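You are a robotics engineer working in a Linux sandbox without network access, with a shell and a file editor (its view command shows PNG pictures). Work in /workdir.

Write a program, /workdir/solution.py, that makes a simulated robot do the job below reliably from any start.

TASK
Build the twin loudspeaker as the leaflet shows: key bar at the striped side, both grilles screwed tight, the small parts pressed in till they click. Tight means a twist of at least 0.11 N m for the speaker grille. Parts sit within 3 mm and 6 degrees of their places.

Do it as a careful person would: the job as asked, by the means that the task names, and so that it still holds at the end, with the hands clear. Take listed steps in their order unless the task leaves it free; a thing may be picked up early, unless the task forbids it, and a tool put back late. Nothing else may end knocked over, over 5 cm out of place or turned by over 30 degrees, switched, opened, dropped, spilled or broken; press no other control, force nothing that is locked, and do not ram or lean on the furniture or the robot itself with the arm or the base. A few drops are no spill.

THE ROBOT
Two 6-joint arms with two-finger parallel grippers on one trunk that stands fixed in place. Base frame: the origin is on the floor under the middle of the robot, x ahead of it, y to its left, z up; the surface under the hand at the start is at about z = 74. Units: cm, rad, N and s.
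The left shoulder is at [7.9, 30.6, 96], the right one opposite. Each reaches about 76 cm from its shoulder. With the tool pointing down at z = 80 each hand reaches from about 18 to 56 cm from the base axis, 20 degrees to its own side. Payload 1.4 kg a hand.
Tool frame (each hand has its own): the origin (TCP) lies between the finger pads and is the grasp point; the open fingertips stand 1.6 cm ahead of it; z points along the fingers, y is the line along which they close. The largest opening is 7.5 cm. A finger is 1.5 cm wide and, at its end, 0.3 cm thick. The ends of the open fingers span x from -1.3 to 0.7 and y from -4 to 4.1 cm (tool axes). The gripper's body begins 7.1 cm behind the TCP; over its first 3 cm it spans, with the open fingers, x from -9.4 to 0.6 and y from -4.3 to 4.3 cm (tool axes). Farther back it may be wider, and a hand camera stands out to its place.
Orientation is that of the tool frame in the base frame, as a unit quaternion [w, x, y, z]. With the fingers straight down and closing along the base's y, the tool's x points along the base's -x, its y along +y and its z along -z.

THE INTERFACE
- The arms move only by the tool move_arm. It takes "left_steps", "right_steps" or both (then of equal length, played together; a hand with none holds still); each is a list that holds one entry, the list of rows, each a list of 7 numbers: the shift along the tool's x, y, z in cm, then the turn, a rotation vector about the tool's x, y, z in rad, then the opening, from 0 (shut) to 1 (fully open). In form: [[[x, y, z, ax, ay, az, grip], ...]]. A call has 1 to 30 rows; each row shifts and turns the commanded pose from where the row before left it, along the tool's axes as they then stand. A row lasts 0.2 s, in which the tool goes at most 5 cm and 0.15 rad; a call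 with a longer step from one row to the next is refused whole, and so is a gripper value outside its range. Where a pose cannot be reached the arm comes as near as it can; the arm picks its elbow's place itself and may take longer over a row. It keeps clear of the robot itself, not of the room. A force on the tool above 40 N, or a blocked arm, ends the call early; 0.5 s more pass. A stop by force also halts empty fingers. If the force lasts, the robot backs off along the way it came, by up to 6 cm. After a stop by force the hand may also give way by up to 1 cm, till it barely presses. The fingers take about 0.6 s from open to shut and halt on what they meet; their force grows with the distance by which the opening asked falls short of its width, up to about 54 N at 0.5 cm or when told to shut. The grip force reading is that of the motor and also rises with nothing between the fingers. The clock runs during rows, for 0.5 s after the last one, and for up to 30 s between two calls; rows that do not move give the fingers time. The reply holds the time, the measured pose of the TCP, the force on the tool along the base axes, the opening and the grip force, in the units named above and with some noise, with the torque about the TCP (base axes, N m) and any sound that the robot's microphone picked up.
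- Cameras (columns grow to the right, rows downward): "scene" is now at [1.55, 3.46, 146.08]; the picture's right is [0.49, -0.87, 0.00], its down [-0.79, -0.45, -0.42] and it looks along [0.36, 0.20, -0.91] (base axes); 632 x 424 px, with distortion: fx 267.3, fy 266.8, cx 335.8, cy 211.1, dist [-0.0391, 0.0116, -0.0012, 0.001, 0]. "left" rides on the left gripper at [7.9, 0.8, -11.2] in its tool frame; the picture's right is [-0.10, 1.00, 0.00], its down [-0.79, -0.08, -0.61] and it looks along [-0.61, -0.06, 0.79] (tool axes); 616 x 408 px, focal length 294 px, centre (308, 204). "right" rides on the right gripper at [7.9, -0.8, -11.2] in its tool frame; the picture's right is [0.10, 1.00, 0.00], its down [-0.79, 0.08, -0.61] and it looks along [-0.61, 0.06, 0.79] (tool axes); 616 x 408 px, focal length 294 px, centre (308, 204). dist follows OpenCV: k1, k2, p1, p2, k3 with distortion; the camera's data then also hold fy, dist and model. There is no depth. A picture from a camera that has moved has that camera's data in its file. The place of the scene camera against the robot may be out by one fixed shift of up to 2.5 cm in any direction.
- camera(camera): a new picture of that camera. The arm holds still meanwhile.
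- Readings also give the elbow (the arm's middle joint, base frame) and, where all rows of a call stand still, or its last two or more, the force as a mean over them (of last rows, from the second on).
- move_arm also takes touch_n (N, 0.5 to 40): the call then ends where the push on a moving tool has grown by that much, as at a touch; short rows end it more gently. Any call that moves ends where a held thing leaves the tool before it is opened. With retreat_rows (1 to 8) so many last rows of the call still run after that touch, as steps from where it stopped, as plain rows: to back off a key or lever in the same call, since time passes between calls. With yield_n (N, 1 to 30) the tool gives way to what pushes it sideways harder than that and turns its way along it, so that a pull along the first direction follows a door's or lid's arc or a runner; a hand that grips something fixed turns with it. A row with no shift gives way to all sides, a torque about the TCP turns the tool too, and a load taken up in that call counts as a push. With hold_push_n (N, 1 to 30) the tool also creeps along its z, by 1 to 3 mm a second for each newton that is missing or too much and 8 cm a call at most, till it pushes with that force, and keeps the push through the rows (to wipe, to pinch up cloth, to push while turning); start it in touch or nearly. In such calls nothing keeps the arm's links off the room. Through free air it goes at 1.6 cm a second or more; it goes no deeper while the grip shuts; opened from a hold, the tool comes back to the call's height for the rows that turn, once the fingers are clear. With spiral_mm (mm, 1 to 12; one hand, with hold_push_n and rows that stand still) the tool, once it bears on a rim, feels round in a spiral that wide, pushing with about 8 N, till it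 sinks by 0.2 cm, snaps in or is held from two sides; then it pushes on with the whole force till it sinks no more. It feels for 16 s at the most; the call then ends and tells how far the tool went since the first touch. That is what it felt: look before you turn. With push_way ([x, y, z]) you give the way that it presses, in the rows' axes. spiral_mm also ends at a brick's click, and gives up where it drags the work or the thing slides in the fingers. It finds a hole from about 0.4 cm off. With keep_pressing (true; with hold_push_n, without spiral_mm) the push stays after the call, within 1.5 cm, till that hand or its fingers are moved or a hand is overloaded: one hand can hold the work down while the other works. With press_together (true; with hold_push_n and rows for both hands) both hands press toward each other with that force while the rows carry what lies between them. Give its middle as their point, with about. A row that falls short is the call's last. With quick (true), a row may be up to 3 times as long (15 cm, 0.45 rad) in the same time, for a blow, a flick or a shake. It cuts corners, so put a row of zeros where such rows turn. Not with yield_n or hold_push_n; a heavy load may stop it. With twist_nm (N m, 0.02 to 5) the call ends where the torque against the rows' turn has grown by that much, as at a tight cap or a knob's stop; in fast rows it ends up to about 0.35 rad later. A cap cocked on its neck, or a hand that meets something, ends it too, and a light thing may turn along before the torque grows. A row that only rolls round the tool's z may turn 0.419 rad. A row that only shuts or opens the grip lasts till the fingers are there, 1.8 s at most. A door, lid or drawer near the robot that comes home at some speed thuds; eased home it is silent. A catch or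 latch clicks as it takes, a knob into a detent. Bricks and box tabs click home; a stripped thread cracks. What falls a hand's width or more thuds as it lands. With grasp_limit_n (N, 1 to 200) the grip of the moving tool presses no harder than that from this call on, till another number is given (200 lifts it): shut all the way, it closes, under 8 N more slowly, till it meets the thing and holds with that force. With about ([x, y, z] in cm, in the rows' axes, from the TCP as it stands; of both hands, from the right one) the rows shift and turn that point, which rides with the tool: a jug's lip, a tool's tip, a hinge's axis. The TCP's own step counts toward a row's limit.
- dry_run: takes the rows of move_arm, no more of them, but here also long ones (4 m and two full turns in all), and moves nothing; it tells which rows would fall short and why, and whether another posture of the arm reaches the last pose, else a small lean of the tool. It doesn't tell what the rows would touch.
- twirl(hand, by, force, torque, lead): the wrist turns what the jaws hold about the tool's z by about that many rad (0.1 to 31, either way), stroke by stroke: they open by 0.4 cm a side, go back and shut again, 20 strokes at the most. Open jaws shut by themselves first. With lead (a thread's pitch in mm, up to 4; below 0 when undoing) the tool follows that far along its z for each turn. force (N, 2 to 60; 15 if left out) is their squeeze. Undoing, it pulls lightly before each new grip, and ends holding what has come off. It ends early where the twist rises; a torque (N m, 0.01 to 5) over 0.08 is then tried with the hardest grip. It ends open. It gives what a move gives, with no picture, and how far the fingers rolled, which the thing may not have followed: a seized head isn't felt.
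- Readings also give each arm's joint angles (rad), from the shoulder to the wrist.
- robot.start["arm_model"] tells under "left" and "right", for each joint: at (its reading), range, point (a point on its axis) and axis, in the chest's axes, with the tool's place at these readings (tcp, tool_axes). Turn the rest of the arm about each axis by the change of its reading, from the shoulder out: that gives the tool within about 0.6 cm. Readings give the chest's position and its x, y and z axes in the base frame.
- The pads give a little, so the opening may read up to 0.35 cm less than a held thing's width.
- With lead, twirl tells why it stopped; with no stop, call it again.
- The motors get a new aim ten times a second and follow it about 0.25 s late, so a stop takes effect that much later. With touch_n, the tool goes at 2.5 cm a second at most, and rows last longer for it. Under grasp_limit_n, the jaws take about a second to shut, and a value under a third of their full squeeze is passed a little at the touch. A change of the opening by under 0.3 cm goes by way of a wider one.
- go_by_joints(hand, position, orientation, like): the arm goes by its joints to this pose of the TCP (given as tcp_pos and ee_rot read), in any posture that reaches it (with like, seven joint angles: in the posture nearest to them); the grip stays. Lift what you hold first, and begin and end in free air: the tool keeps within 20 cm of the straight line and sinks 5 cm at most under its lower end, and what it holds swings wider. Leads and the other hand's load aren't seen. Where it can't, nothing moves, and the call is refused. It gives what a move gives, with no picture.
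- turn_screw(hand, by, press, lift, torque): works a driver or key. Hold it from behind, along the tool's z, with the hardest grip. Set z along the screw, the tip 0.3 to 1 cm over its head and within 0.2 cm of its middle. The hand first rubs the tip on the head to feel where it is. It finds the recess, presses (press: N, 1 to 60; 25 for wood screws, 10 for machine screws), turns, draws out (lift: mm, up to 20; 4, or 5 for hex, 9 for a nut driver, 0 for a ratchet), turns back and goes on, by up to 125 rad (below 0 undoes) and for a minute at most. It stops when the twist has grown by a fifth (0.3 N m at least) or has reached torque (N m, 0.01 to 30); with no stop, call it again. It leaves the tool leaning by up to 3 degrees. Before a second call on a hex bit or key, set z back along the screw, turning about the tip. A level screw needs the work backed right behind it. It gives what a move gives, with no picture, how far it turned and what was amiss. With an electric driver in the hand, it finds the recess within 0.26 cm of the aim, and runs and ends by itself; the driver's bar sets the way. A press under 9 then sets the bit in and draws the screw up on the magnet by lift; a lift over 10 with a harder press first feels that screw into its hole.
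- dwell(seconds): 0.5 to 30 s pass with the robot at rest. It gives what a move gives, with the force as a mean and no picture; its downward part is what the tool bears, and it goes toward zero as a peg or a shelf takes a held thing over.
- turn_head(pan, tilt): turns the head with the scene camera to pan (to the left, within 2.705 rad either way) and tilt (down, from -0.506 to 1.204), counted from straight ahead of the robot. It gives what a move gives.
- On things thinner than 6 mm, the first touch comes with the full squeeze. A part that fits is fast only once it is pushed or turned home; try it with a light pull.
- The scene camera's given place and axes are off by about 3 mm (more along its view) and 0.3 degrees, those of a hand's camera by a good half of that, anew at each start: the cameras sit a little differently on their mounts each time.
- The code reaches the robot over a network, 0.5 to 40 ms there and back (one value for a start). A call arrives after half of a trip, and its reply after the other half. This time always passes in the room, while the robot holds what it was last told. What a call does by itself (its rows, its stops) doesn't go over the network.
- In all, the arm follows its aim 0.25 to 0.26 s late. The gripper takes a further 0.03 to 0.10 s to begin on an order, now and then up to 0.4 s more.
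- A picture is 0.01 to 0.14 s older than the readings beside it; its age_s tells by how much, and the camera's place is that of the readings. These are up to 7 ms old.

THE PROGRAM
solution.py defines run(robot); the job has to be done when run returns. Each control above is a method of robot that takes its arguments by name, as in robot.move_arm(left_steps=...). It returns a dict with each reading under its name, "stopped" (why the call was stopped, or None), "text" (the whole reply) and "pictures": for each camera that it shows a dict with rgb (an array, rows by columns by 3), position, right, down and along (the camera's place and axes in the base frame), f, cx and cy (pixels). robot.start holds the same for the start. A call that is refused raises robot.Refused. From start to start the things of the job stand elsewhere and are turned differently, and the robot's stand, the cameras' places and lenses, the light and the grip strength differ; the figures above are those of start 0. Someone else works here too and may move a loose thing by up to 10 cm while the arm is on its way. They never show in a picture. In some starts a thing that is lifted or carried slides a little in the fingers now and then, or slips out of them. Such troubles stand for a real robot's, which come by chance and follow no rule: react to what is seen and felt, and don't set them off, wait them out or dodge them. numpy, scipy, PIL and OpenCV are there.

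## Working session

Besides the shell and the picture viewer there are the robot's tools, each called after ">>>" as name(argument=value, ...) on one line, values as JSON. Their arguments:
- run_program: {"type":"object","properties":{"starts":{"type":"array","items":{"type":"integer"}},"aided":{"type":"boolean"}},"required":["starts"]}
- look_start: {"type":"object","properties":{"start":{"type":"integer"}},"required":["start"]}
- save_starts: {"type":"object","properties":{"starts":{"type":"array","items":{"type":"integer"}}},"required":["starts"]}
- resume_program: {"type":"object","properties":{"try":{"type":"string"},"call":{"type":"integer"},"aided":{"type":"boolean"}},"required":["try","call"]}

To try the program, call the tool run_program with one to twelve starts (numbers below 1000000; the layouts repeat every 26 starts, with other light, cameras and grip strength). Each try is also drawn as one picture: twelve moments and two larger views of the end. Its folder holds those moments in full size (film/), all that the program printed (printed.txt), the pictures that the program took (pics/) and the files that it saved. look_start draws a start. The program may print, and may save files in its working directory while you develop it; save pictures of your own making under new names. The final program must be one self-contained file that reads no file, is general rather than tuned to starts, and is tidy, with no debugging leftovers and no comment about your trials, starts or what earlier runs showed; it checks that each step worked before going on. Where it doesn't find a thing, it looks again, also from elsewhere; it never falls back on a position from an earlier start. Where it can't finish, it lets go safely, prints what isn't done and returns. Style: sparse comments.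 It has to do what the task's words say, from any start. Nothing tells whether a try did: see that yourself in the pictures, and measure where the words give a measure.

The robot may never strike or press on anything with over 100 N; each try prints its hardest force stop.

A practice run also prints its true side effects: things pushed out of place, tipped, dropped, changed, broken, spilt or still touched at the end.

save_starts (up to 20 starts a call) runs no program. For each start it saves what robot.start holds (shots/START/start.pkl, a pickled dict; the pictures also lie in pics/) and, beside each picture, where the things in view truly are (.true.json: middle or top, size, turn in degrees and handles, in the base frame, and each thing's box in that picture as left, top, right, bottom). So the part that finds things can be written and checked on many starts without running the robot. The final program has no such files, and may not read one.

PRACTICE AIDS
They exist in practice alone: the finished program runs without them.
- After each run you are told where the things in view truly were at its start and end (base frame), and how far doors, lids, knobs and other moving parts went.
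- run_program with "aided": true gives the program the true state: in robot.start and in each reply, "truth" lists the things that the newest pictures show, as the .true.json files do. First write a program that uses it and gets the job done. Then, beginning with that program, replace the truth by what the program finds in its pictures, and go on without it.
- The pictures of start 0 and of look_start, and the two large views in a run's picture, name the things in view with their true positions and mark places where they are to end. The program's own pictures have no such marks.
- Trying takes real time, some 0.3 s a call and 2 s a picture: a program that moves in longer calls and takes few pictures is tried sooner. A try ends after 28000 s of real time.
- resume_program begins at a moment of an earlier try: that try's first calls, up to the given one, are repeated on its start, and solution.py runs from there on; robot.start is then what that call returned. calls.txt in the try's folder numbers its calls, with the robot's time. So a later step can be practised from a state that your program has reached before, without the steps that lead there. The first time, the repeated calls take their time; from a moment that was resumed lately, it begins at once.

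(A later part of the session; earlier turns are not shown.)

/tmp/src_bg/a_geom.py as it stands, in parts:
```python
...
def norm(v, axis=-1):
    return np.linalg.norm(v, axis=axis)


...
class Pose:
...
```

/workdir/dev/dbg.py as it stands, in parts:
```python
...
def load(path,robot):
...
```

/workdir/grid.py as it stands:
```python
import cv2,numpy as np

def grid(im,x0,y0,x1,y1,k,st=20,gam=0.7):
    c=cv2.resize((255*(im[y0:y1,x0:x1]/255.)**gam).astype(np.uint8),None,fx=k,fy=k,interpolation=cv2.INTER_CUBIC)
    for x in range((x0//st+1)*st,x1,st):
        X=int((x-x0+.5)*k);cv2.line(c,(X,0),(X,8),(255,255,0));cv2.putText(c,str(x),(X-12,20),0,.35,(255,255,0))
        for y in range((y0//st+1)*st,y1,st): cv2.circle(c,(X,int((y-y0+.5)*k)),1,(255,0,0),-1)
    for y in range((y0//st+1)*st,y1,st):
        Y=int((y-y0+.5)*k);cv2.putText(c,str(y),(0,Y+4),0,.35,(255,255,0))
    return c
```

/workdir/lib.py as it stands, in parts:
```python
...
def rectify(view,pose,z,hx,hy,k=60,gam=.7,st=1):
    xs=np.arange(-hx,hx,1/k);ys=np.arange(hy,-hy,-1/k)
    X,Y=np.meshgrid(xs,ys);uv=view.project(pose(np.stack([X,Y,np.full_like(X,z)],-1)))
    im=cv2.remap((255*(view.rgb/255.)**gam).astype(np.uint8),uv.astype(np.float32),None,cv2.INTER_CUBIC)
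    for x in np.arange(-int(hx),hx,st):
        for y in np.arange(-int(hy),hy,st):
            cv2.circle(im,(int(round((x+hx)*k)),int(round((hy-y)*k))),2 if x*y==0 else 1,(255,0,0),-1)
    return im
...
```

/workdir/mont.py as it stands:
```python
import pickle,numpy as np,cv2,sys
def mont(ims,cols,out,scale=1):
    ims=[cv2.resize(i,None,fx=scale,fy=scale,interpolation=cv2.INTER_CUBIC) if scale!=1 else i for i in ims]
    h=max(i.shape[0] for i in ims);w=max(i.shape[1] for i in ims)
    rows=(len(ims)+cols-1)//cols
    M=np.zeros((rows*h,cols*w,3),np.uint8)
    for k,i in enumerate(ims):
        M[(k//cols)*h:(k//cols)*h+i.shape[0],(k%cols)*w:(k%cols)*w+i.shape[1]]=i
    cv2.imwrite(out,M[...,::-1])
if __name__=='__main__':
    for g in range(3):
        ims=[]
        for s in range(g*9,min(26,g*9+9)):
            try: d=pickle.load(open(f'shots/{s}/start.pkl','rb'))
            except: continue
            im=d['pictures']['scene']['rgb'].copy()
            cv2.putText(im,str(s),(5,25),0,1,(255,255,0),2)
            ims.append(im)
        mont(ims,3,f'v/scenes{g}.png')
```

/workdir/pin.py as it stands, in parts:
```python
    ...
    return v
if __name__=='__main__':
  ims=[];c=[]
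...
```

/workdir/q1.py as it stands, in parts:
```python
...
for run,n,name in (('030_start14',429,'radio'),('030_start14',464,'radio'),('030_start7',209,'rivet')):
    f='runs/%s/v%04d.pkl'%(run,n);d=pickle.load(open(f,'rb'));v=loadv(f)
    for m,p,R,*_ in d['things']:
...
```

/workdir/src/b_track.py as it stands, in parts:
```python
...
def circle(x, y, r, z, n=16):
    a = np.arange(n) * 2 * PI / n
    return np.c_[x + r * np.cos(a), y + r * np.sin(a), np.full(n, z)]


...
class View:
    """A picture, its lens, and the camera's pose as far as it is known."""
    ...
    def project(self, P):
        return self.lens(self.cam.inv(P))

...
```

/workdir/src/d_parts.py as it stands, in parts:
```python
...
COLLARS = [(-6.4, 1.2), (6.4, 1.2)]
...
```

View /workdir/v/a.png

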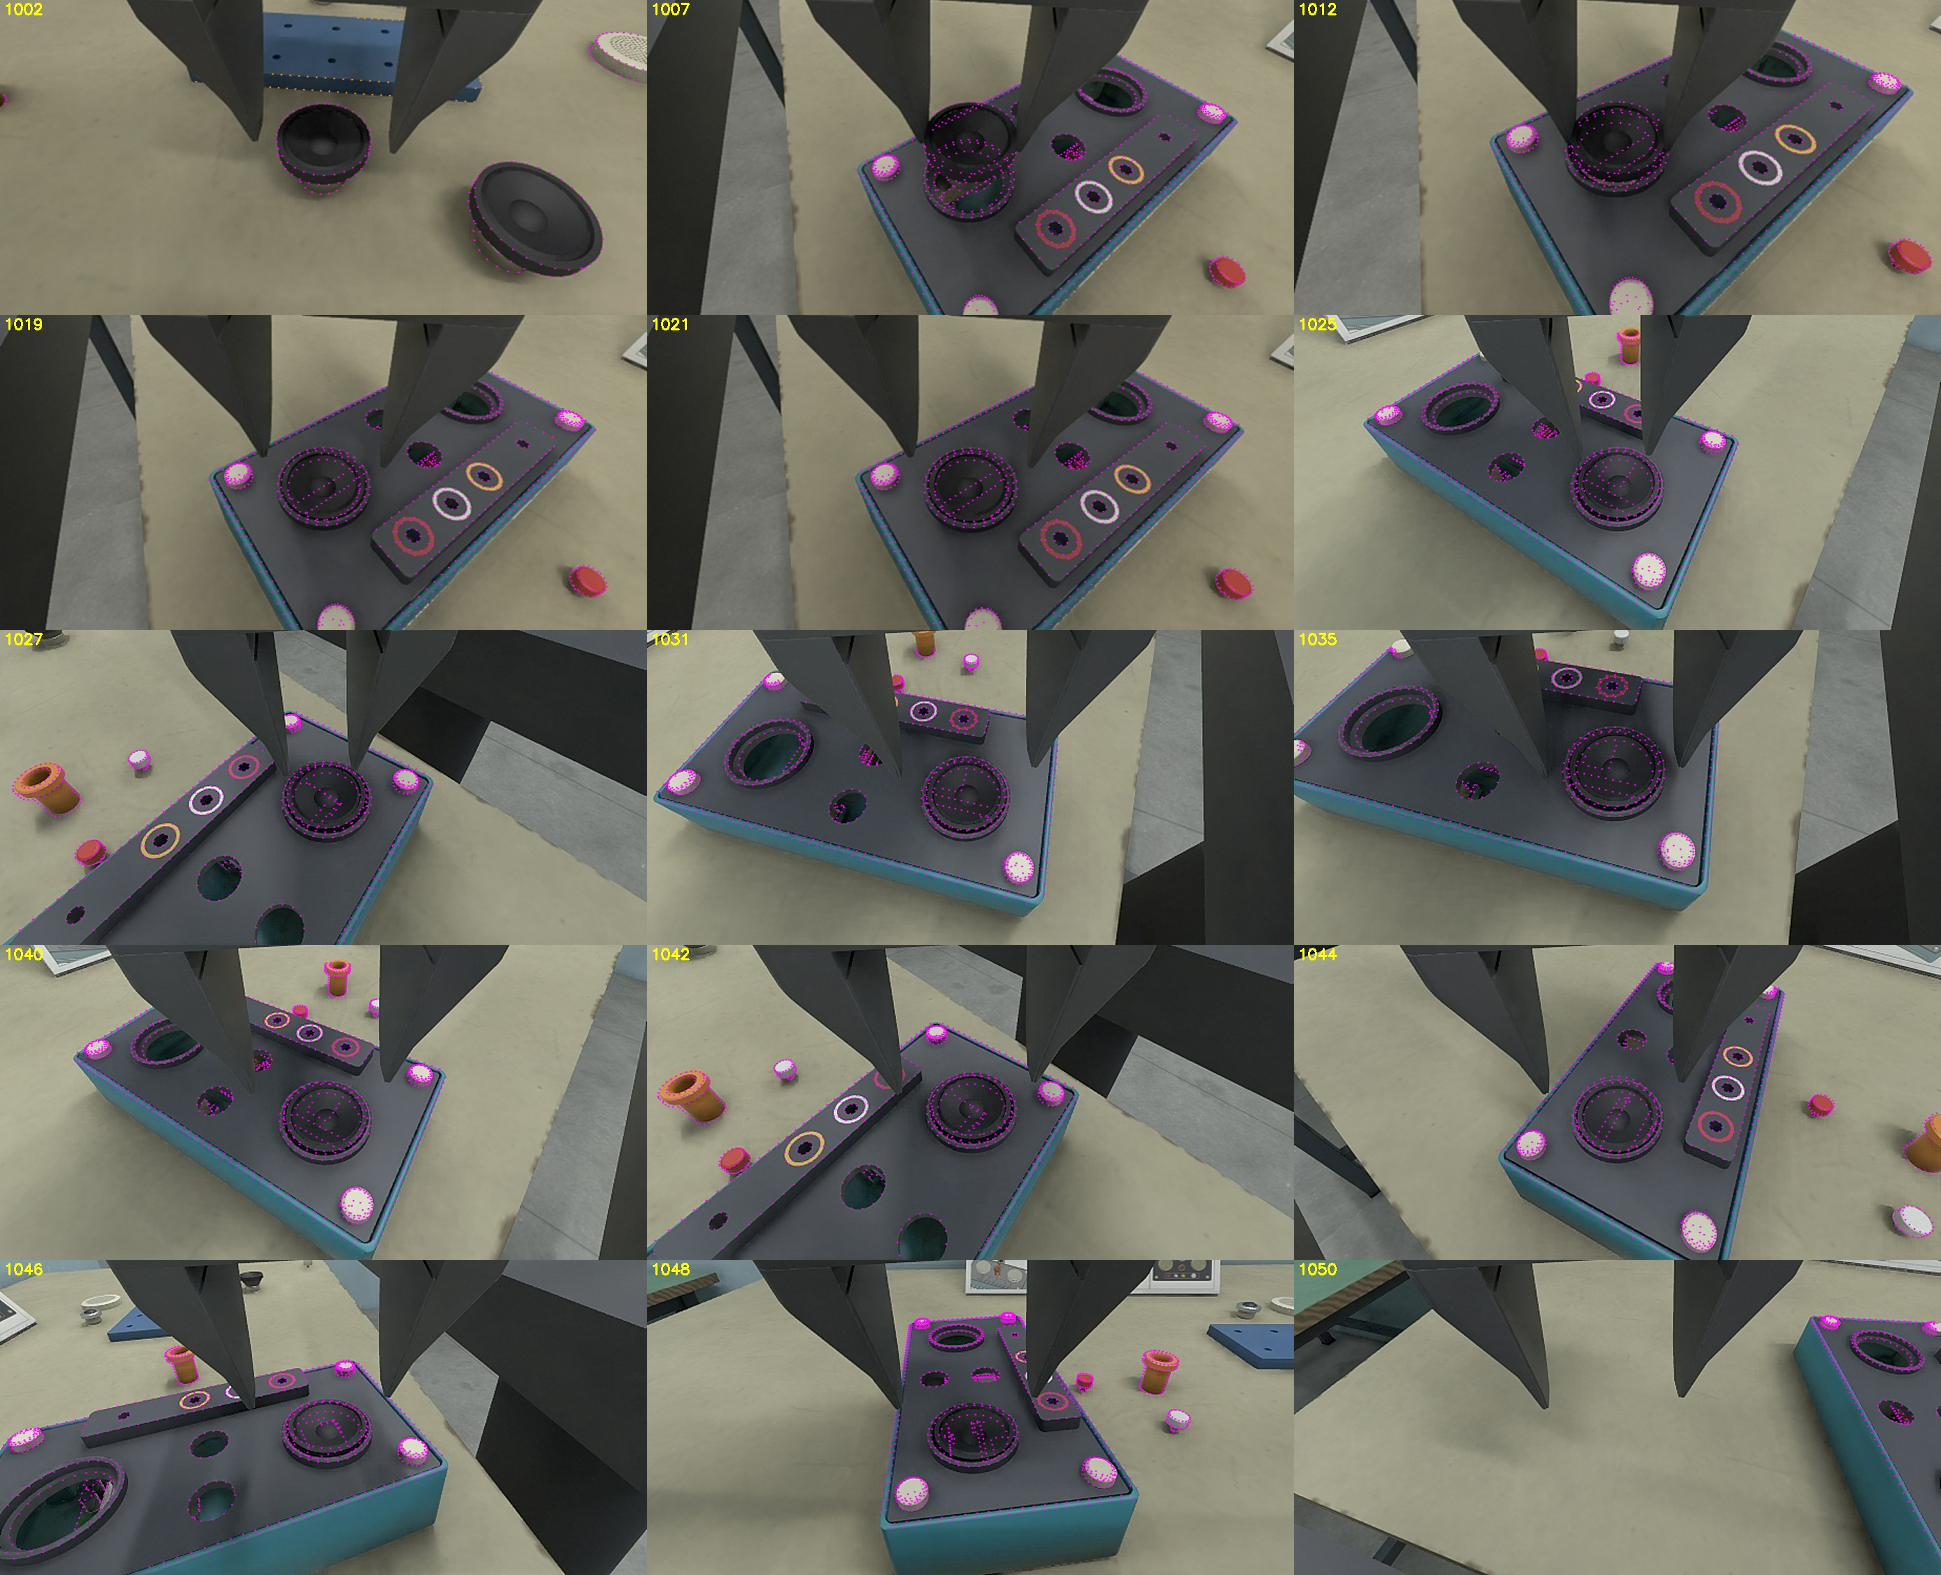

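```bash
cd /workdir && cat pin.py | head -20; cat > a_.py <<'E'
from lib import *
def loadv(run,n):
    d=pickle.load(open('runs/%s/v%04d.pkl'%(run,n),'rb'));p,R=d['cam']
    v=View(dict(rgb=cv2.imdecode(d['rgb'],1),f=d['f'][0],cx=d['c'][0]+.5,cy=d['c'][1]+.5,position=p,right=R[:,0],down=R[:,1],along=R[:,2]))
    v.blind=np.unpackbits(d['blind'])[:v.h*v.w].reshape(v.h,v.w)>0
    return v,[(n,Pose(p,R),f,h) for n,p,R,s,f,h in d['things']]
if __name__=='__main__':
  ims=[]
  for run,n in (('033_start67',1019),('033_start67',1025),('033_start67',1035),('033_start67',1044),('033_start54',468),('033_start54',492),('033_start58',607),('033_start58',655),('032_start32',574),('032_start32',602),('032_start32',606),('032_start32',610)):
    v,T=loadv(run,n);b=[p for k,p,f,h in T if k=='baffle'][0]
    c=min(COLLARS,key=lambda c:norm(v.project(b([*c,1]))-[308,150]))
    im=rectify(v,b@Pose([*c,0]),1.19,3.2,3.2,50,.55,st=9)
    for r in (2.2,): cv2.circle(im,(160,160),int(r*50),(255,0,255),1)
    cv2.putText(im,str(n),(5,20),0,.7,(255,255,0),2);ims.append(im)
  mont(ims,4,'v/a.png')
E
cp a_.py lv.py; python a_.py
```

```text
from lib import *
import os
def loadv(f):
    d=pickle.load(open(f,'rb'));rgb=cv2.imdecode(d['rgb'],1)
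    p,R=d['cam'];pic=dict(rgb=rgb,f=d['f'][0],fy=d['f'][1],cx=d['c'][0]+.5,cy=d['c'][1]+.5,position=p,right=R[:,0],down=R[:,1],along=R[:,2])
    if d['dist'] is not None: pic['dist']=d['dist']
    v=View(pic);v.blind=np.unpackbits(d['blind'])[:v.h*v.w].reshape(v.h,v.w)>0
    v.things=[(n,Pose(p,R),s,f_,h) for n,p,R,s,f_,h in d['things']];v.side=d['side']
    return v
if __name__=='__main__':
  ims=[];c=[]
  for f in sorted(glob.glob('runs/01[678]_start*/v*.pkl')):
    d=pickle.load(open(f,'rb'))
    cs=[t for t in d['things'] if t[0]=='case' and t[3]]
    if not cs: continue
    case=Pose(cs[0][1],cs[0][2]);eye=case.inv(d['cam'][0])
    for a,b in ((1,1),(-1,-1),(1,-1),(-1,1)):
        P=np.array([4.8+a*2.7,-1.4+b*1.7,1.0])
        if not case_shape.__call__ : pass
        if KINDS['case'].shape.hides(P[None],eye)[0]: continue
```

View /workdir/v/a.png

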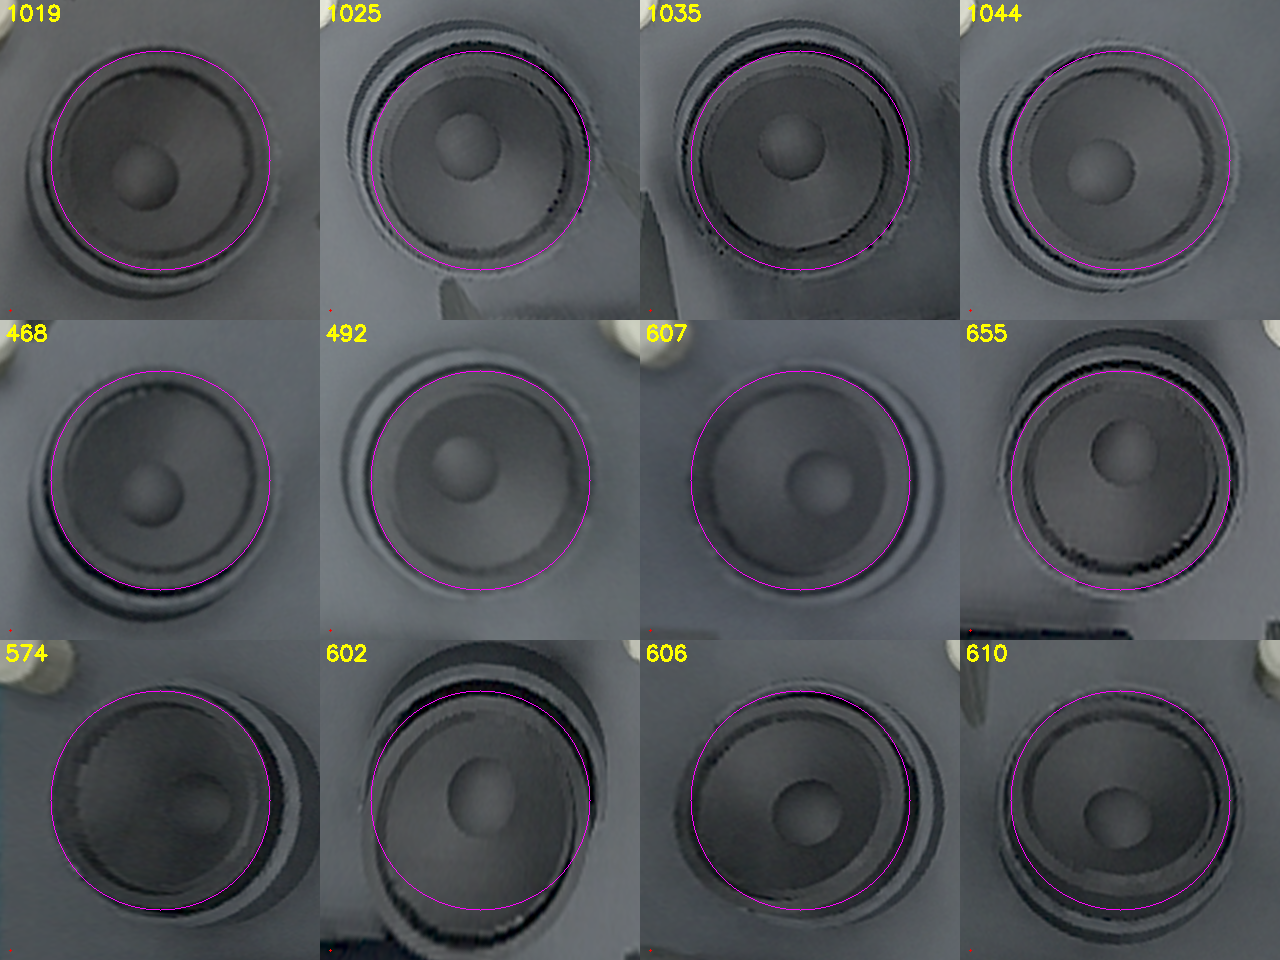

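```bash
cd /workdir; wc -l src/*; cat src/l_handle.py
```

```text
   151 src/a_geom.py
   339 src/b_track.py
    60 src/c_hand.py
   190 src/d_parts.py
    78 src/e_belief.py
   285 src/f_arm.py
   108 src/g_things.py
   173 src/h_find.py
   157 src/i_sight.py
   303 src/j_motion.py
   280 src/k_plan.py
   420 src/l_handle.py
   284 src/m_job.py
  2828 total


# ---------------------------------------------------------------- picking, placing and pressing

STEP, TURN_OPENING, THREAD = 0.13, 6.8, 3 * PI


def say(*words, **options):
    pass


class Handler(Planner):
    def move_to(self, arm, pose, speed=0.5):
        path = arm.line(pose)
        if path is None or not arm.lead(path, speed=speed):
            raise Trouble("the %s arm can't go straight on" % arm.side)

    def recognise(self, view, thing):
        if not (self.confirm(view, thing) if thing.name in SMALL and thing.parent is None else self.observe(view, thing).good):
            raise Lost(thing)

    def see_hosts(self, view, host):
        """Observe the case and what is built into it, up to host."""
        fits = [self.observe(view, t) for t in lineage(host)]
        say("   hosts", fits, [round(f.surprise) for f in fits], end="")
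        if max(f.count for f in fits) > 25 and not any(f.good for f in fits) \
                and not any(self.follow(view, t) for t in lineage(host) if t.name in LARGE):
            raise Lost(lineage(host)[0])

    def grasp(self, thing, grip, force):
        arm = grip.arm
        arm.grip = grip.opening / OPEN
        self.travel(arm, (thing.pose @ grip.onset).shifted(3 * UP), True)
        view = arm.view()
        if thing.parent is None:
            self.see_large(view)
        else:
            self.see_hosts(view, thing.parent)
        self.recognise(view, thing)
        point, middle = grip.tool.inv(grip.point), grip.askew(grip.point)
        slack = (grip.opening - grip.width) / 2
        if slack < 0.55:
            high = (thing.pose @ grip.onset).shifted(1.2 * UP)
            self.move_to(arm, high)
            arm.settle(high, [0.4 * slack, 0.4 * slack, 0.3], point=point, turn=0.02)
            arm.glide(thing.pose(middle) + 0.25 * UP - arm.tool(point), point)
        else:
            self.move_to(arm, (thing.pose @ grip.onset).shifted(0.35 * UP))
        within = 0.07 if thing.kind.size < 4 else 0.12
        for again in range(3):
            arm.settle(thing.pose @ grip.onset, within, point=point, turn=0.02)
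            if again < 2:
                self.observe(arm.view(), thing)
                if np.abs(arm.tool(point) - thing.pose(middle)).max() < 1.3 * within:
                    break
        miss = arm.tool(point) - thing.pose(middle)
        say("  grip miss", arm.tool.R.T @ miss * 10, end="")
        if norm(miss) > 0.45:
            raise Lost(thing)
        arm.set_grip(0, 6, grasp_limit_n=force)
        say("  width", arm.width, "of", grip.width, arm.reply[arm.side + "_gripper_force"], self.robot.n)
        if not -0.4 < arm.width - grip.width < 0.3 or arm.width < 0.1:
            arm.set_grip(grip.opening, 3)
            raise Lost(thing)

    def pick(self, thing, grip):
        """The pads centre the thing and square it."""
        arm = grip.arm
        self.failed_grips.append((arm, thing.pose @ grip.onset))
        self.grasp(thing, grip, 50 if thing.kind.mass > 0.1 else 25)
        self.failed_grips.pop()
        thing.attach(arm)
        thing.local = thing.local @ grip.askew
        thing.stir(norm(rotv(grip.askew.R)), 0)
        thing.shape, arm.held, arm.hold, arm.load = thing.kind.shape, thing, grip, thing.kind.mass
        self.belief.loosen(thing.at, [0.04, 0.15, 0.03, 0.03, 0.015, 0.03 * bool(thing.kind.period)])
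        local, way = thing.local, grip.tool.R[:, 1]
        rows = [np.r_[0, 1, 0, np.cross(local.R @ grip.point, [0, 1, 0])]]
        miss = [-local(grip.point)[1]]
        for axis in [UP] + [np.cross(UP, way)] * bool(thing.kind.period):
            rows.append(np.r_[0, 0, 0, np.cross(local.R @ axis, [0, 1, 0])])
            miss.append(-(local.R @ axis)[1])
        self.belief.know(self.belief.rows((thing.at, np.array(rows))), np.array(miss), [0.02, 0.015, 0.01][:len(rows)])
        arm.glide(1.2 * UP, thing.local.p)
        self.belief.loosen(thing.at, [0.03, 0.005, 0.03, 0.005, 0.03, 0.005])

    def let_go(self, arm, opening, host=None, push=0.0):
        """Ease off to a light push, open, and draw straight up."""
        if arm.held:
            arm.unload(host)
        arm.bear(push, [0, 0, TIP])
        arm.set_grip(opening, 3)
        arm.glide(1.2 * UP, [0, 0, TIP])
        self.rise(arm, 1.5)

    def look_held(self, arm, host=None):
        """One view of the held thing, which may have slid between the pads, and of where it goes."""
        view, thing = arm.view(), arm.held
        if host is None:
            self.see_large(view)
        else:
            self.see_hosts(view, host)
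        others = self.covers(view, thing.centre, thing.kind.radius, thing)
        fit, kept = thing.sight(view, others, 0.35), self.belief.P.copy()
        if not fit.good or fit.match < 0.75 or fit.surprise > 15:
            for across, swing in ((0.06, 0.12), (0.4, 0.25))[:1 if fit.good else 2]:
                self.belief.loosen(thing.at, [across, 0.01, across, 0.01, swing, 0.01])
                self.belief.loosen_along(thing.at, 0.4 * arm.tool.R[2] * [1, 0, 1])
                slid = thing.sight(view, others)
                if slid.good and slid.match > max(fit.match + 0.15, 0.55 if fit.good else 0.48):
                    say("   SLID", fit, end="")
                    fit = slid
                    break
            else:
                self.belief.P = kept
        if fit.good:
            thing.accept(view, fit)
        say("   held", fit, "%.0f" % fit.surprise, thing.local.p, np.degrees(rotv(thing.pose.R)), self.robot.n)
        return fit.good

    def carry(self, arm, goal, height, host=None):
        """Bring the held thing to a height over its goal, and look."""
        obstacles = self.obstacles()
        pts, room = self.carried_points(arm)
        tool = goal @ arm.held.local.inv
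        while height < 8 and self.clearance(tool.shifted(height * UP)(pts), room, obstacles) < 0.9:
            height += 0.5
        q = arm.joints(tool, 0.0)
        if q is None:
            raise Trouble("out of reach")
        self.travel(arm, self.raised(arm, q, height), True)
        self.look_held(arm, host)

    def set_down(self, arm, place):
        grip, thing = arm.hold, arm.held
        self.carry(arm, place.pose, 2.0)
        foot, level = thing.local(thing.kind.centre * [1, 1, 0]), place.pose @ thing.local.inv
        pts, room = arm.points(grip.width)
        for share in np.linspace(0, 1, 5):
            R = rotm(share * (place.pose @ grip.tool).minus(level)[3:]) @ level.R
            tool = Pose(level(foot) - R @ foot, R)
            tool.p[2] += TABLE - tool(thing.local(thing.kind.hull))[:, 2].min() if share else 0
            spare = (tool(pts)[:, 2] - room).min() - TABLE
            if spare > -0.12:
                break
        tool.p[2] += max(-spare - 0.1, 0)
        self.move_to(arm, tool.shifted(0.5 * UP))
        arm.settle(tool.shifted(0.3 * UP), [0.4, 0.4, 0.15], point=foot, turn=0.012)
        arm.glide((tool(foot)[2] - arm.tool(foot)[2] - 0.3) * UP, foot)
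        say('  set down', (arm.tool(foot) - tool(foot)) * 10, np.degrees(rotv(thing.pose.R @ place.pose.R.T)))
        self.let_go(arm, place.opening)
        turn = wrap(heading(thing.pose.R @ grip.tool.R) - heading(place.pose.R @ grip.tool.R))
        thing.put(thing.kind.resting(*thing.centre[:2], rz(turn) @ place.pose.R), 0.3)
        self.recognise(arm.view(), thing)

    def look_past(self, arm, over, host):
        """A large part hides where it goes, so hold it aside, to the left and right, and look."""
        pts, room = self.carried_points(arm)
        for side in (2.5, -2.5):
            for back in (3.5, 2.0, 0.0):
                pose = over.shifted(side * over.R[:, 1] + back * unit(over.R[:, 0] * [1, 1, 0]))
                if arm.line(pose) and self.clearance(pose(pts), room, self.obstacles()) > 0.6:
                    self.move_to(arm, pose)
                    self.look_held(arm, host)
                    break

    def enter(self, arm, place, seat, local):
        """Lead the held thing into its seat as far as the fingers let it."""
        thing, host, clicks = arm.held, seat.host, arm.clicks

        def goal(height):
            return (host.pose @ local @ thing.local.inv).shifted(height * UP)

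        def miss():
            return thing.pose.minus(host.pose @ local)

        def gone_in(force):
            """The readings run ahead of the hand by 0.3 mm for each newton that it presses."""
            enough = min(0.35 if seat.play < 0.15 else 0.25, 0.5 * (seat.depth - low))
            return arm.clicks > clicks or miss()[2] < seat.depth - enough - 0.03 * force

        self.carry(arm, host.pose @ local, seat.depth + 1.5, host)
        if norm(thing.local.inv.minus(arm.hold.tool) * [1, 1, 1, 4, 4, 4]) > 0.6:
            arm.hold.tool = thing.local.inv
            anew = self.place(arm.hold, host.pose @ local, self.obstacles(thing), seat.short + 0.1)
            if anew is None or pitch_of(goal(0).R) > seat.lean + 0.4:
                raise Trouble("the %s has shifted in the fingers" % thing.name)
            place.short, place.opening = anew.short, anew.opening
        if thing.name in LARGE:
            self.look_past(arm, goal(seat.depth + 0.9), host)
        low = max(seat.depth - 0.75, place.short - 0.15)
        fine, lean = np.clip(0.7 * seat.play, 0.05, 0.1), 0.022 if thing.kind.size < 4.5 else 0.012
        turn = np.array([lean, lean, np.clip(0.5 * seat.play / thing.kind.radius, 0.005, 0.02) if thing.kind.period else 0.1])
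        self.move_to(arm, goal(seat.depth + 0.6))
        away = unit((place.pose.p - arm.tool(arm.mount.p)) * [1, 1, 0])
        for aside in np.outer([0, 0, -0.12, 0.12, -0.24, 0.24], away):
            for again in range(3):
                arm.settle(goal(seat.depth + 0.25).shifted(aside), [fine, fine, 0.11], point=thing.local.p, turn=turn)
                if again < 2:
                    seen = self.look_held(arm, host)
                    if again and not seen:
                        raise Trouble("the %s has shifted in the fingers" % thing.name)
                    if seen and np.abs(miss()[:2] - aside[:2]).max() < 1.2 * fine and (np.abs(miss()[3:]) < 1.3 * turn).all():
                        break
            say("  aligned", miss()[:3] * 10, np.degrees(miss()[3:]), self.robot.n)
            arm.glide(low * UP + aside - miss()[:3], thing.local.p)
            say("  lowered", miss()[:3] * 10, np.degrees(miss()[3:]), "to", low * 10, self.robot.n)
            for force in (0, 4, 7) if seat.press else (0, 3.5) if thing.kind.size < 10 else (0,):
                if force:
                    arm.bear(force, thing.local.p)
                    say("  urged", force, miss()[:3] * 10, self.robot.n)
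                inside = place.short > seat.depth - 0.3 or gone_in(force)
                if inside:
                    break
            else:
                if force:
                    arm.bear(0.5, thing.local.p)
                self.belief.loosen(thing.at, [0.03, 0.005, 0.03, 0.005, 0.005, 0.005])
                lineage(host)[0].stir(0.04, 0.003)
                self.look_held(arm, host)
                inside = gone_in(2)
            if inside:
                if miss()[2] > place.short + 0.9:
                    self.move_to(arm, goal(place.short + 0.3).shifted(miss()[:3] * [0.5, 0.5, 0]), 0.15)
                if low > place.short and miss()[2] > place.short + 0.1 * bool(force):
                    arm.glide((place.short - 0.2 - miss()[2]) * UP, thing.local.p)
                    say("  down", miss()[:3] * 10, np.degrees(miss()[3:]), self.robot.n)
                return
            if seat.play < 0.1 and 0 < miss()[2] - seat.depth < 0.4:
                self.belief.loosen_along(thing.at, 0.15 * unit(thing.local.p - arm.mount.p))
                self.belief.know((thing.errors() - carried(host.pose.p, thing.pose.p) @ host.errors())[2:3],
                                 [seat.depth - miss()[2]], [0.05])
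            say("  blocked", miss()[:3] * 10, np.degrees(miss()[3:]), self.robot.n)
            arm.glide((seat.depth + 0.35 - miss()[2]) * UP, thing.local.p)
        raise Trouble("the %s doesn't go in" % thing.name)

    def insert(self, arm, place, seat):
        """Leave the held thing in its seat: a grille with a first turn, a part that clicks in pushed as far as the fingers go."""
        thing, clicks = arm.held, arm.clicks
        thing.home = seat.host.pose.inv @ place.pose
        self.enter(arm, place, seat, thing.home)
        for force in (3,) if not seat.press or place.short > 0.05 else (6, 12, 18):
            if arm.clicks == clicks:
                arm.bear(force, thing.local.p)
                say("  bore", force, thing.pose.minus(seat.host.pose @ thing.home)[:3] * 10, arm.force, self.robot.n)
        if seat.thread:
            thing.turned = self.stroke(arm, thing, 1, most=9)[0]
        else:
            self.let_go(arm, place.opening, seat.host, 3.0 * (arm.clicks > clicks))
        thing.clicked = arm.clicks > clicks
        thing.shape = SEATED_BAFFLE if thing.name == "baffle" else thing.shape

    def make_fast(self, arm, thing, seat):
        """Screw or press home a part that lies in its seat, and check it."""
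        if seat.thread:
            arm = self.screw(thing, seat)
        for _ in range(3):
            if seat.press and not thing.clicked:
                self.check_seated(arm, thing, seat, 0.6 * seat.depth)
                arm = self.press(thing, seat)
        self.check_seated(arm, thing, seat)

    def locate(self, thing):
        """Pin down a part on the case by looking from several sides."""
        eyes, good = [], 0
        self.belief.reset(thing.at, [0.4, 0.4, 0.5, 0.15, 0.15, 0.15 * bool(thing.kind.period) + 0.01])
        while good < 3:
            view = len(eyes) < 5 and self.look_at(thing.centre, 16 + thing.kind.size / 2, eyes, thing)
            if not view:
                raise Lost(thing)
            eyes.append(view.cam.p)
            self.see_hosts(view, thing.parent)
            if not good:
                others, matches, starts = self.covers(view, thing.centre, thing.kind.radius, thing), [], (thing.local, thing.home)
                for thing.local in starts:
                    matches.append(thing.sight(view, others).match)
                thing.local = starts[np.argmax(matches)]
            fit = self.observe(view, thing, 0.5)
            good += fit.good
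            say("  locate", fit, thing.local.p, np.degrees(rotv(thing.local.R)), self.robot.n)

    @staticmethod
    def in_line(thing, proud):
        off = thing.local.minus(thing.home)
        angle = norm(off[3:]) if thing.kind.period else thing.local.tilt
        return norm(off[:2]) < 0.25 and off[2] < 0.22 + proud and angle < 0.085 + 0.12 / thing.kind.size + 0.2 * proud

    def check_seated(self, arm, thing, seat, proud=0.0):
        """See that a part lies in its seat, or in line with it and so much higher at the most."""
        view, fits, local = arm.view() if arm else self.look_at(thing.centre, 20, thing=thing), [], thing.home
        if view is None:
            raise Lost(thing)
        swing = 1 / thing.kind.radius if thing.kind.period else 0.01
        snug = [0.6 * seat.play, 0.6 * seat.play, 0.04 + 0.4 * proud, 0.008 + 0.03 * proud, 0.008 + 0.03 * proud, 0.6 * seat.play * swing]
        lineage(seat.host)[0].stir(0.08, 0.006)
        self.see_hosts(view, seat.host)
        thing.local = local.shifted((0.4 * proud - seat.thread) * UP)
        for sigma in ([0.3, 0.3, 0.4, 0.08, 0.08, 0.3 * swing], snug):
            self.belief.reset(thing.at, sigma)
            fits.append(thing.sight(view, self.covers(view, thing.centre, thing.kind.radius, thing), 0.4))
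        say("  seated?", fits, [round(f.surprise) for f in fits], [((seat.host.pose.inv @ f.pose).minus(local) * [10, 10, 10, 57, 57, 57]).round(1) for f in fits], self.robot.n)
        if thing.clicked or fits[1].good and fits[1].match > fits[0].match - 0.12:
            return thing.accept(view, fits[1]) if proud and fits[1].good else None
        if fits[0].good:
            thing.local = seat.host.pose.inv @ fits[0].pose
        self.locate(thing)
        if not self.in_line(thing, proud):
            raise Trouble("the %s sits askew" % thing.name)

    def press(self, thing, seat):
        """Push a part home with the fingertips."""
        height, span = seat.press
        spot, obstacles, options = thing.pose([0, 0, height]), self.obstacles(thing), []
        for arm in self.arms:
            for turn in (heading(arm.tool.R), *(bearing(arm, spot)[0] + np.array(TURNS))):
                for pitch in (0.08, 0.17, 0.32, 0.46, 0.6):
                    point = np.array([np.interp(pitch, [0.08, 0.25], [0.07, 0.45]), 0, 1.54])
                    R = stance(turn, pitch)
                    tool = Pose(spot - R @ point, R)
                    cost = self.strain(arm, tool) + 0.3 * norm(tool.minus(arm.tool)[3:]) + (arm not in self.unparked)
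                    options.append((cost, arm, tool, point))
        for cost, arm, tool, point in sorted(options, key=lambda o: o[0]):
            if cost < np.inf and self.hand_gap(arm, tool.shifted(-0.2 * UP), span, obstacles) > 0.1:
                break
        else:
            raise Trouble("no way to press the " + thing.name)
        arm.grip, clicks = span / OPEN, arm.clicks
        if norm(tool.minus(arm.tool) * [1, 1, 0.5, 5, 5, 5]) > 3:
            self.travel(arm, tool.shifted(2.5 * UP), True)
            view = arm.view()
            self.see_hosts(view, seat.host)
            self.observe(view, thing)
        else:
            arm.set_grip(span, 3)
        tool = Pose(thing.pose([0, 0, height]) - tool.R @ point, tool.R)
        self.move_to(arm, tool.shifted(0.6 * UP))
        arm.settle(tool.shifted(0.4 * UP), [0.08, 0.08, 0.2], point=point, turn=0.03)
        arm.glide(tool(point) - arm.tool(point) - 0.35 * UP, point)
        for force in (2, 7, 13, 20, 27):
            if arm.clicks == clicks:
                low = seat.pose([0, 0, height])[2] - arm.tool(point)[2]
                if force == 7 and low < -0.2:
                    arm.glide((low - 0.3) * UP, point)
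                arm.bear(force, point)
                say("  pressed", force, (arm.tool(point) - seat.pose([0, 0, height])) * 10, arm.force, self.robot.n)
        arm.bear(0, point)
        arm.grip = 3 / OPEN
        self.rise(arm, 2.5)
        thing.clicked = arm.clicks > clicks
        return arm

    def sweep(self, arm, tool, thing, way, obstacles):
        """Readings that turn the tool about a grille's axis, clockwise for way 1, as far as the hand is free."""
        axis, out = thing.pose.p, []
        for angle in np.arange(20) * STEP:
            pose = Pose(axis, rz(-way * angle)) @ Pose(-axis) @ tool
            q = arm.joints(pose, 0.06)
            if q is None or out and self.hand_gap(arm, pose, TURN_OPENING, obstacles) < 0.12:
                break
            out.append(q)
        return out

    def turning_grip(self, thing, way):
        point, _, width, reach = thing.kind.grips[0]
        spot, obstacles, best = thing.pose(point), self.obstacles(thing), (np.inf, None)
        for arm in self.arms:
            for pitch in (0, 0.17, 0.32):
                for turn in np.arange(-2.0, 2.01, STEP):
                    R = stance(bearing(arm, spot)[0] + turn, pitch)
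                    tool = Pose(spot - R @ [0.05 + 0.25 * np.sin(pitch), 0, reach], R)
                    cost = 0.4 * self.strain(arm, tool) + 3 * pitch + 0.3 * (arm not in self.unparked)
                    if cost - 20 * STEP < best[0] and self.hand_gap(arm, tool, TURN_OPENING, obstacles) > 0.17:
                        steps = len(self.sweep(arm, tool, thing, way, obstacles))
                        if steps > 3 and cost - steps * STEP < best[0]:
                            best = cost - steps * STEP, Grip(arm, thing.pose.inv @ tool, point, width, 0)
        if best[1] is None:
            raise Trouble("no room to turn the grille")
        best[1].opening = TURN_OPENING
        return best[1]

    def stroke(self, arm, thing, way, fine=False, most=20):
        """Turn the gripped grille, and let go. Tells how far it went and whether it has come tight."""
        path, point = self.sweep(arm, arm.tool, thing, way, self.obstacles(thing))[:most], arm.tool.inv(thing.centre)
        aims = [arm.neutral(b) + np.clip((b - a) / np.radians(0.1), -1, 1) * arm.friction(b) + arm.spring(b, -3 * (1 + way) / 2 * UP, point)
                for a, b in zip(path, path[1:])]
        done, tight, twists = 0, False, thing.twists
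        while done < len(aims) and not tight:
            leg = aims[done:done + (1 if fine else 3)]
            done += len(leg)
            if not arm.play(leg, speed=0.4):
                break
            twists.append(way * arm.twist)
            extra = np.array(twists[-3:]) - np.median(twists[:-3] or twists)
            tight = way > 0 and len(twists) > 5 and (extra.min() > 0.1 and extra.mean() > 0.15 or extra[1:].min() > 0.26)
        say("  stroke %.0f" % np.degrees(done * STEP), np.array(twists[-12:]), arm.width, self.robot.n)
        self.let_go(arm, TURN_OPENING, self.named("baffle")[0])
        self.named("case")[0].stir(*((0.25, 0.03) if tight else (0.06, 0.005)))
        return done * STEP, tight

    def screw(self, thing, seat):
        """Turn a grille on its collar till its twist rises. The pads slip before the case turns. Tells the last hand at it."""
        stalls = 0
        while thing.turned < THREAD + 5 and stalls < 2:
            thing.local = thing.home.shifted(-seat.thread * min(thing.turned / THREAD, 1) * UP)
            self.belief.reset(thing.at, [0.06, 0.06, 0.06, 0.01, 0.01, 0.001])
            grip = self.turning_grip(thing, 1)
            self.grasp(thing, grip, 13 if thing.turned < THREAD + 1.2 and not stalls else 19)
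            more, tight = self.stroke(grip.arm, thing, 1, fine=thing.turned > THREAD - 2.6)
            thing.turned += max(more, STEP)
            say("  turned %.0f" % np.degrees(thing.turned), tight)
            if tight and thing.turned > THREAD - 1.5:
                return grip.arm
            stalls += tight
        thing.turned = min(thing.turned, THREAD) + 1
        while thing.turned > 0:
            grip = self.turning_grip(thing, -1)
            self.grasp(thing, grip, 25)
            thing.turned -= max(self.stroke(grip.arm, thing, -1)[0], STEP)
        thing.local, thing.turned, thing.twists = thing.home, 0.0, []
        raise Trouble("the grille's thread hasn't taken")
```

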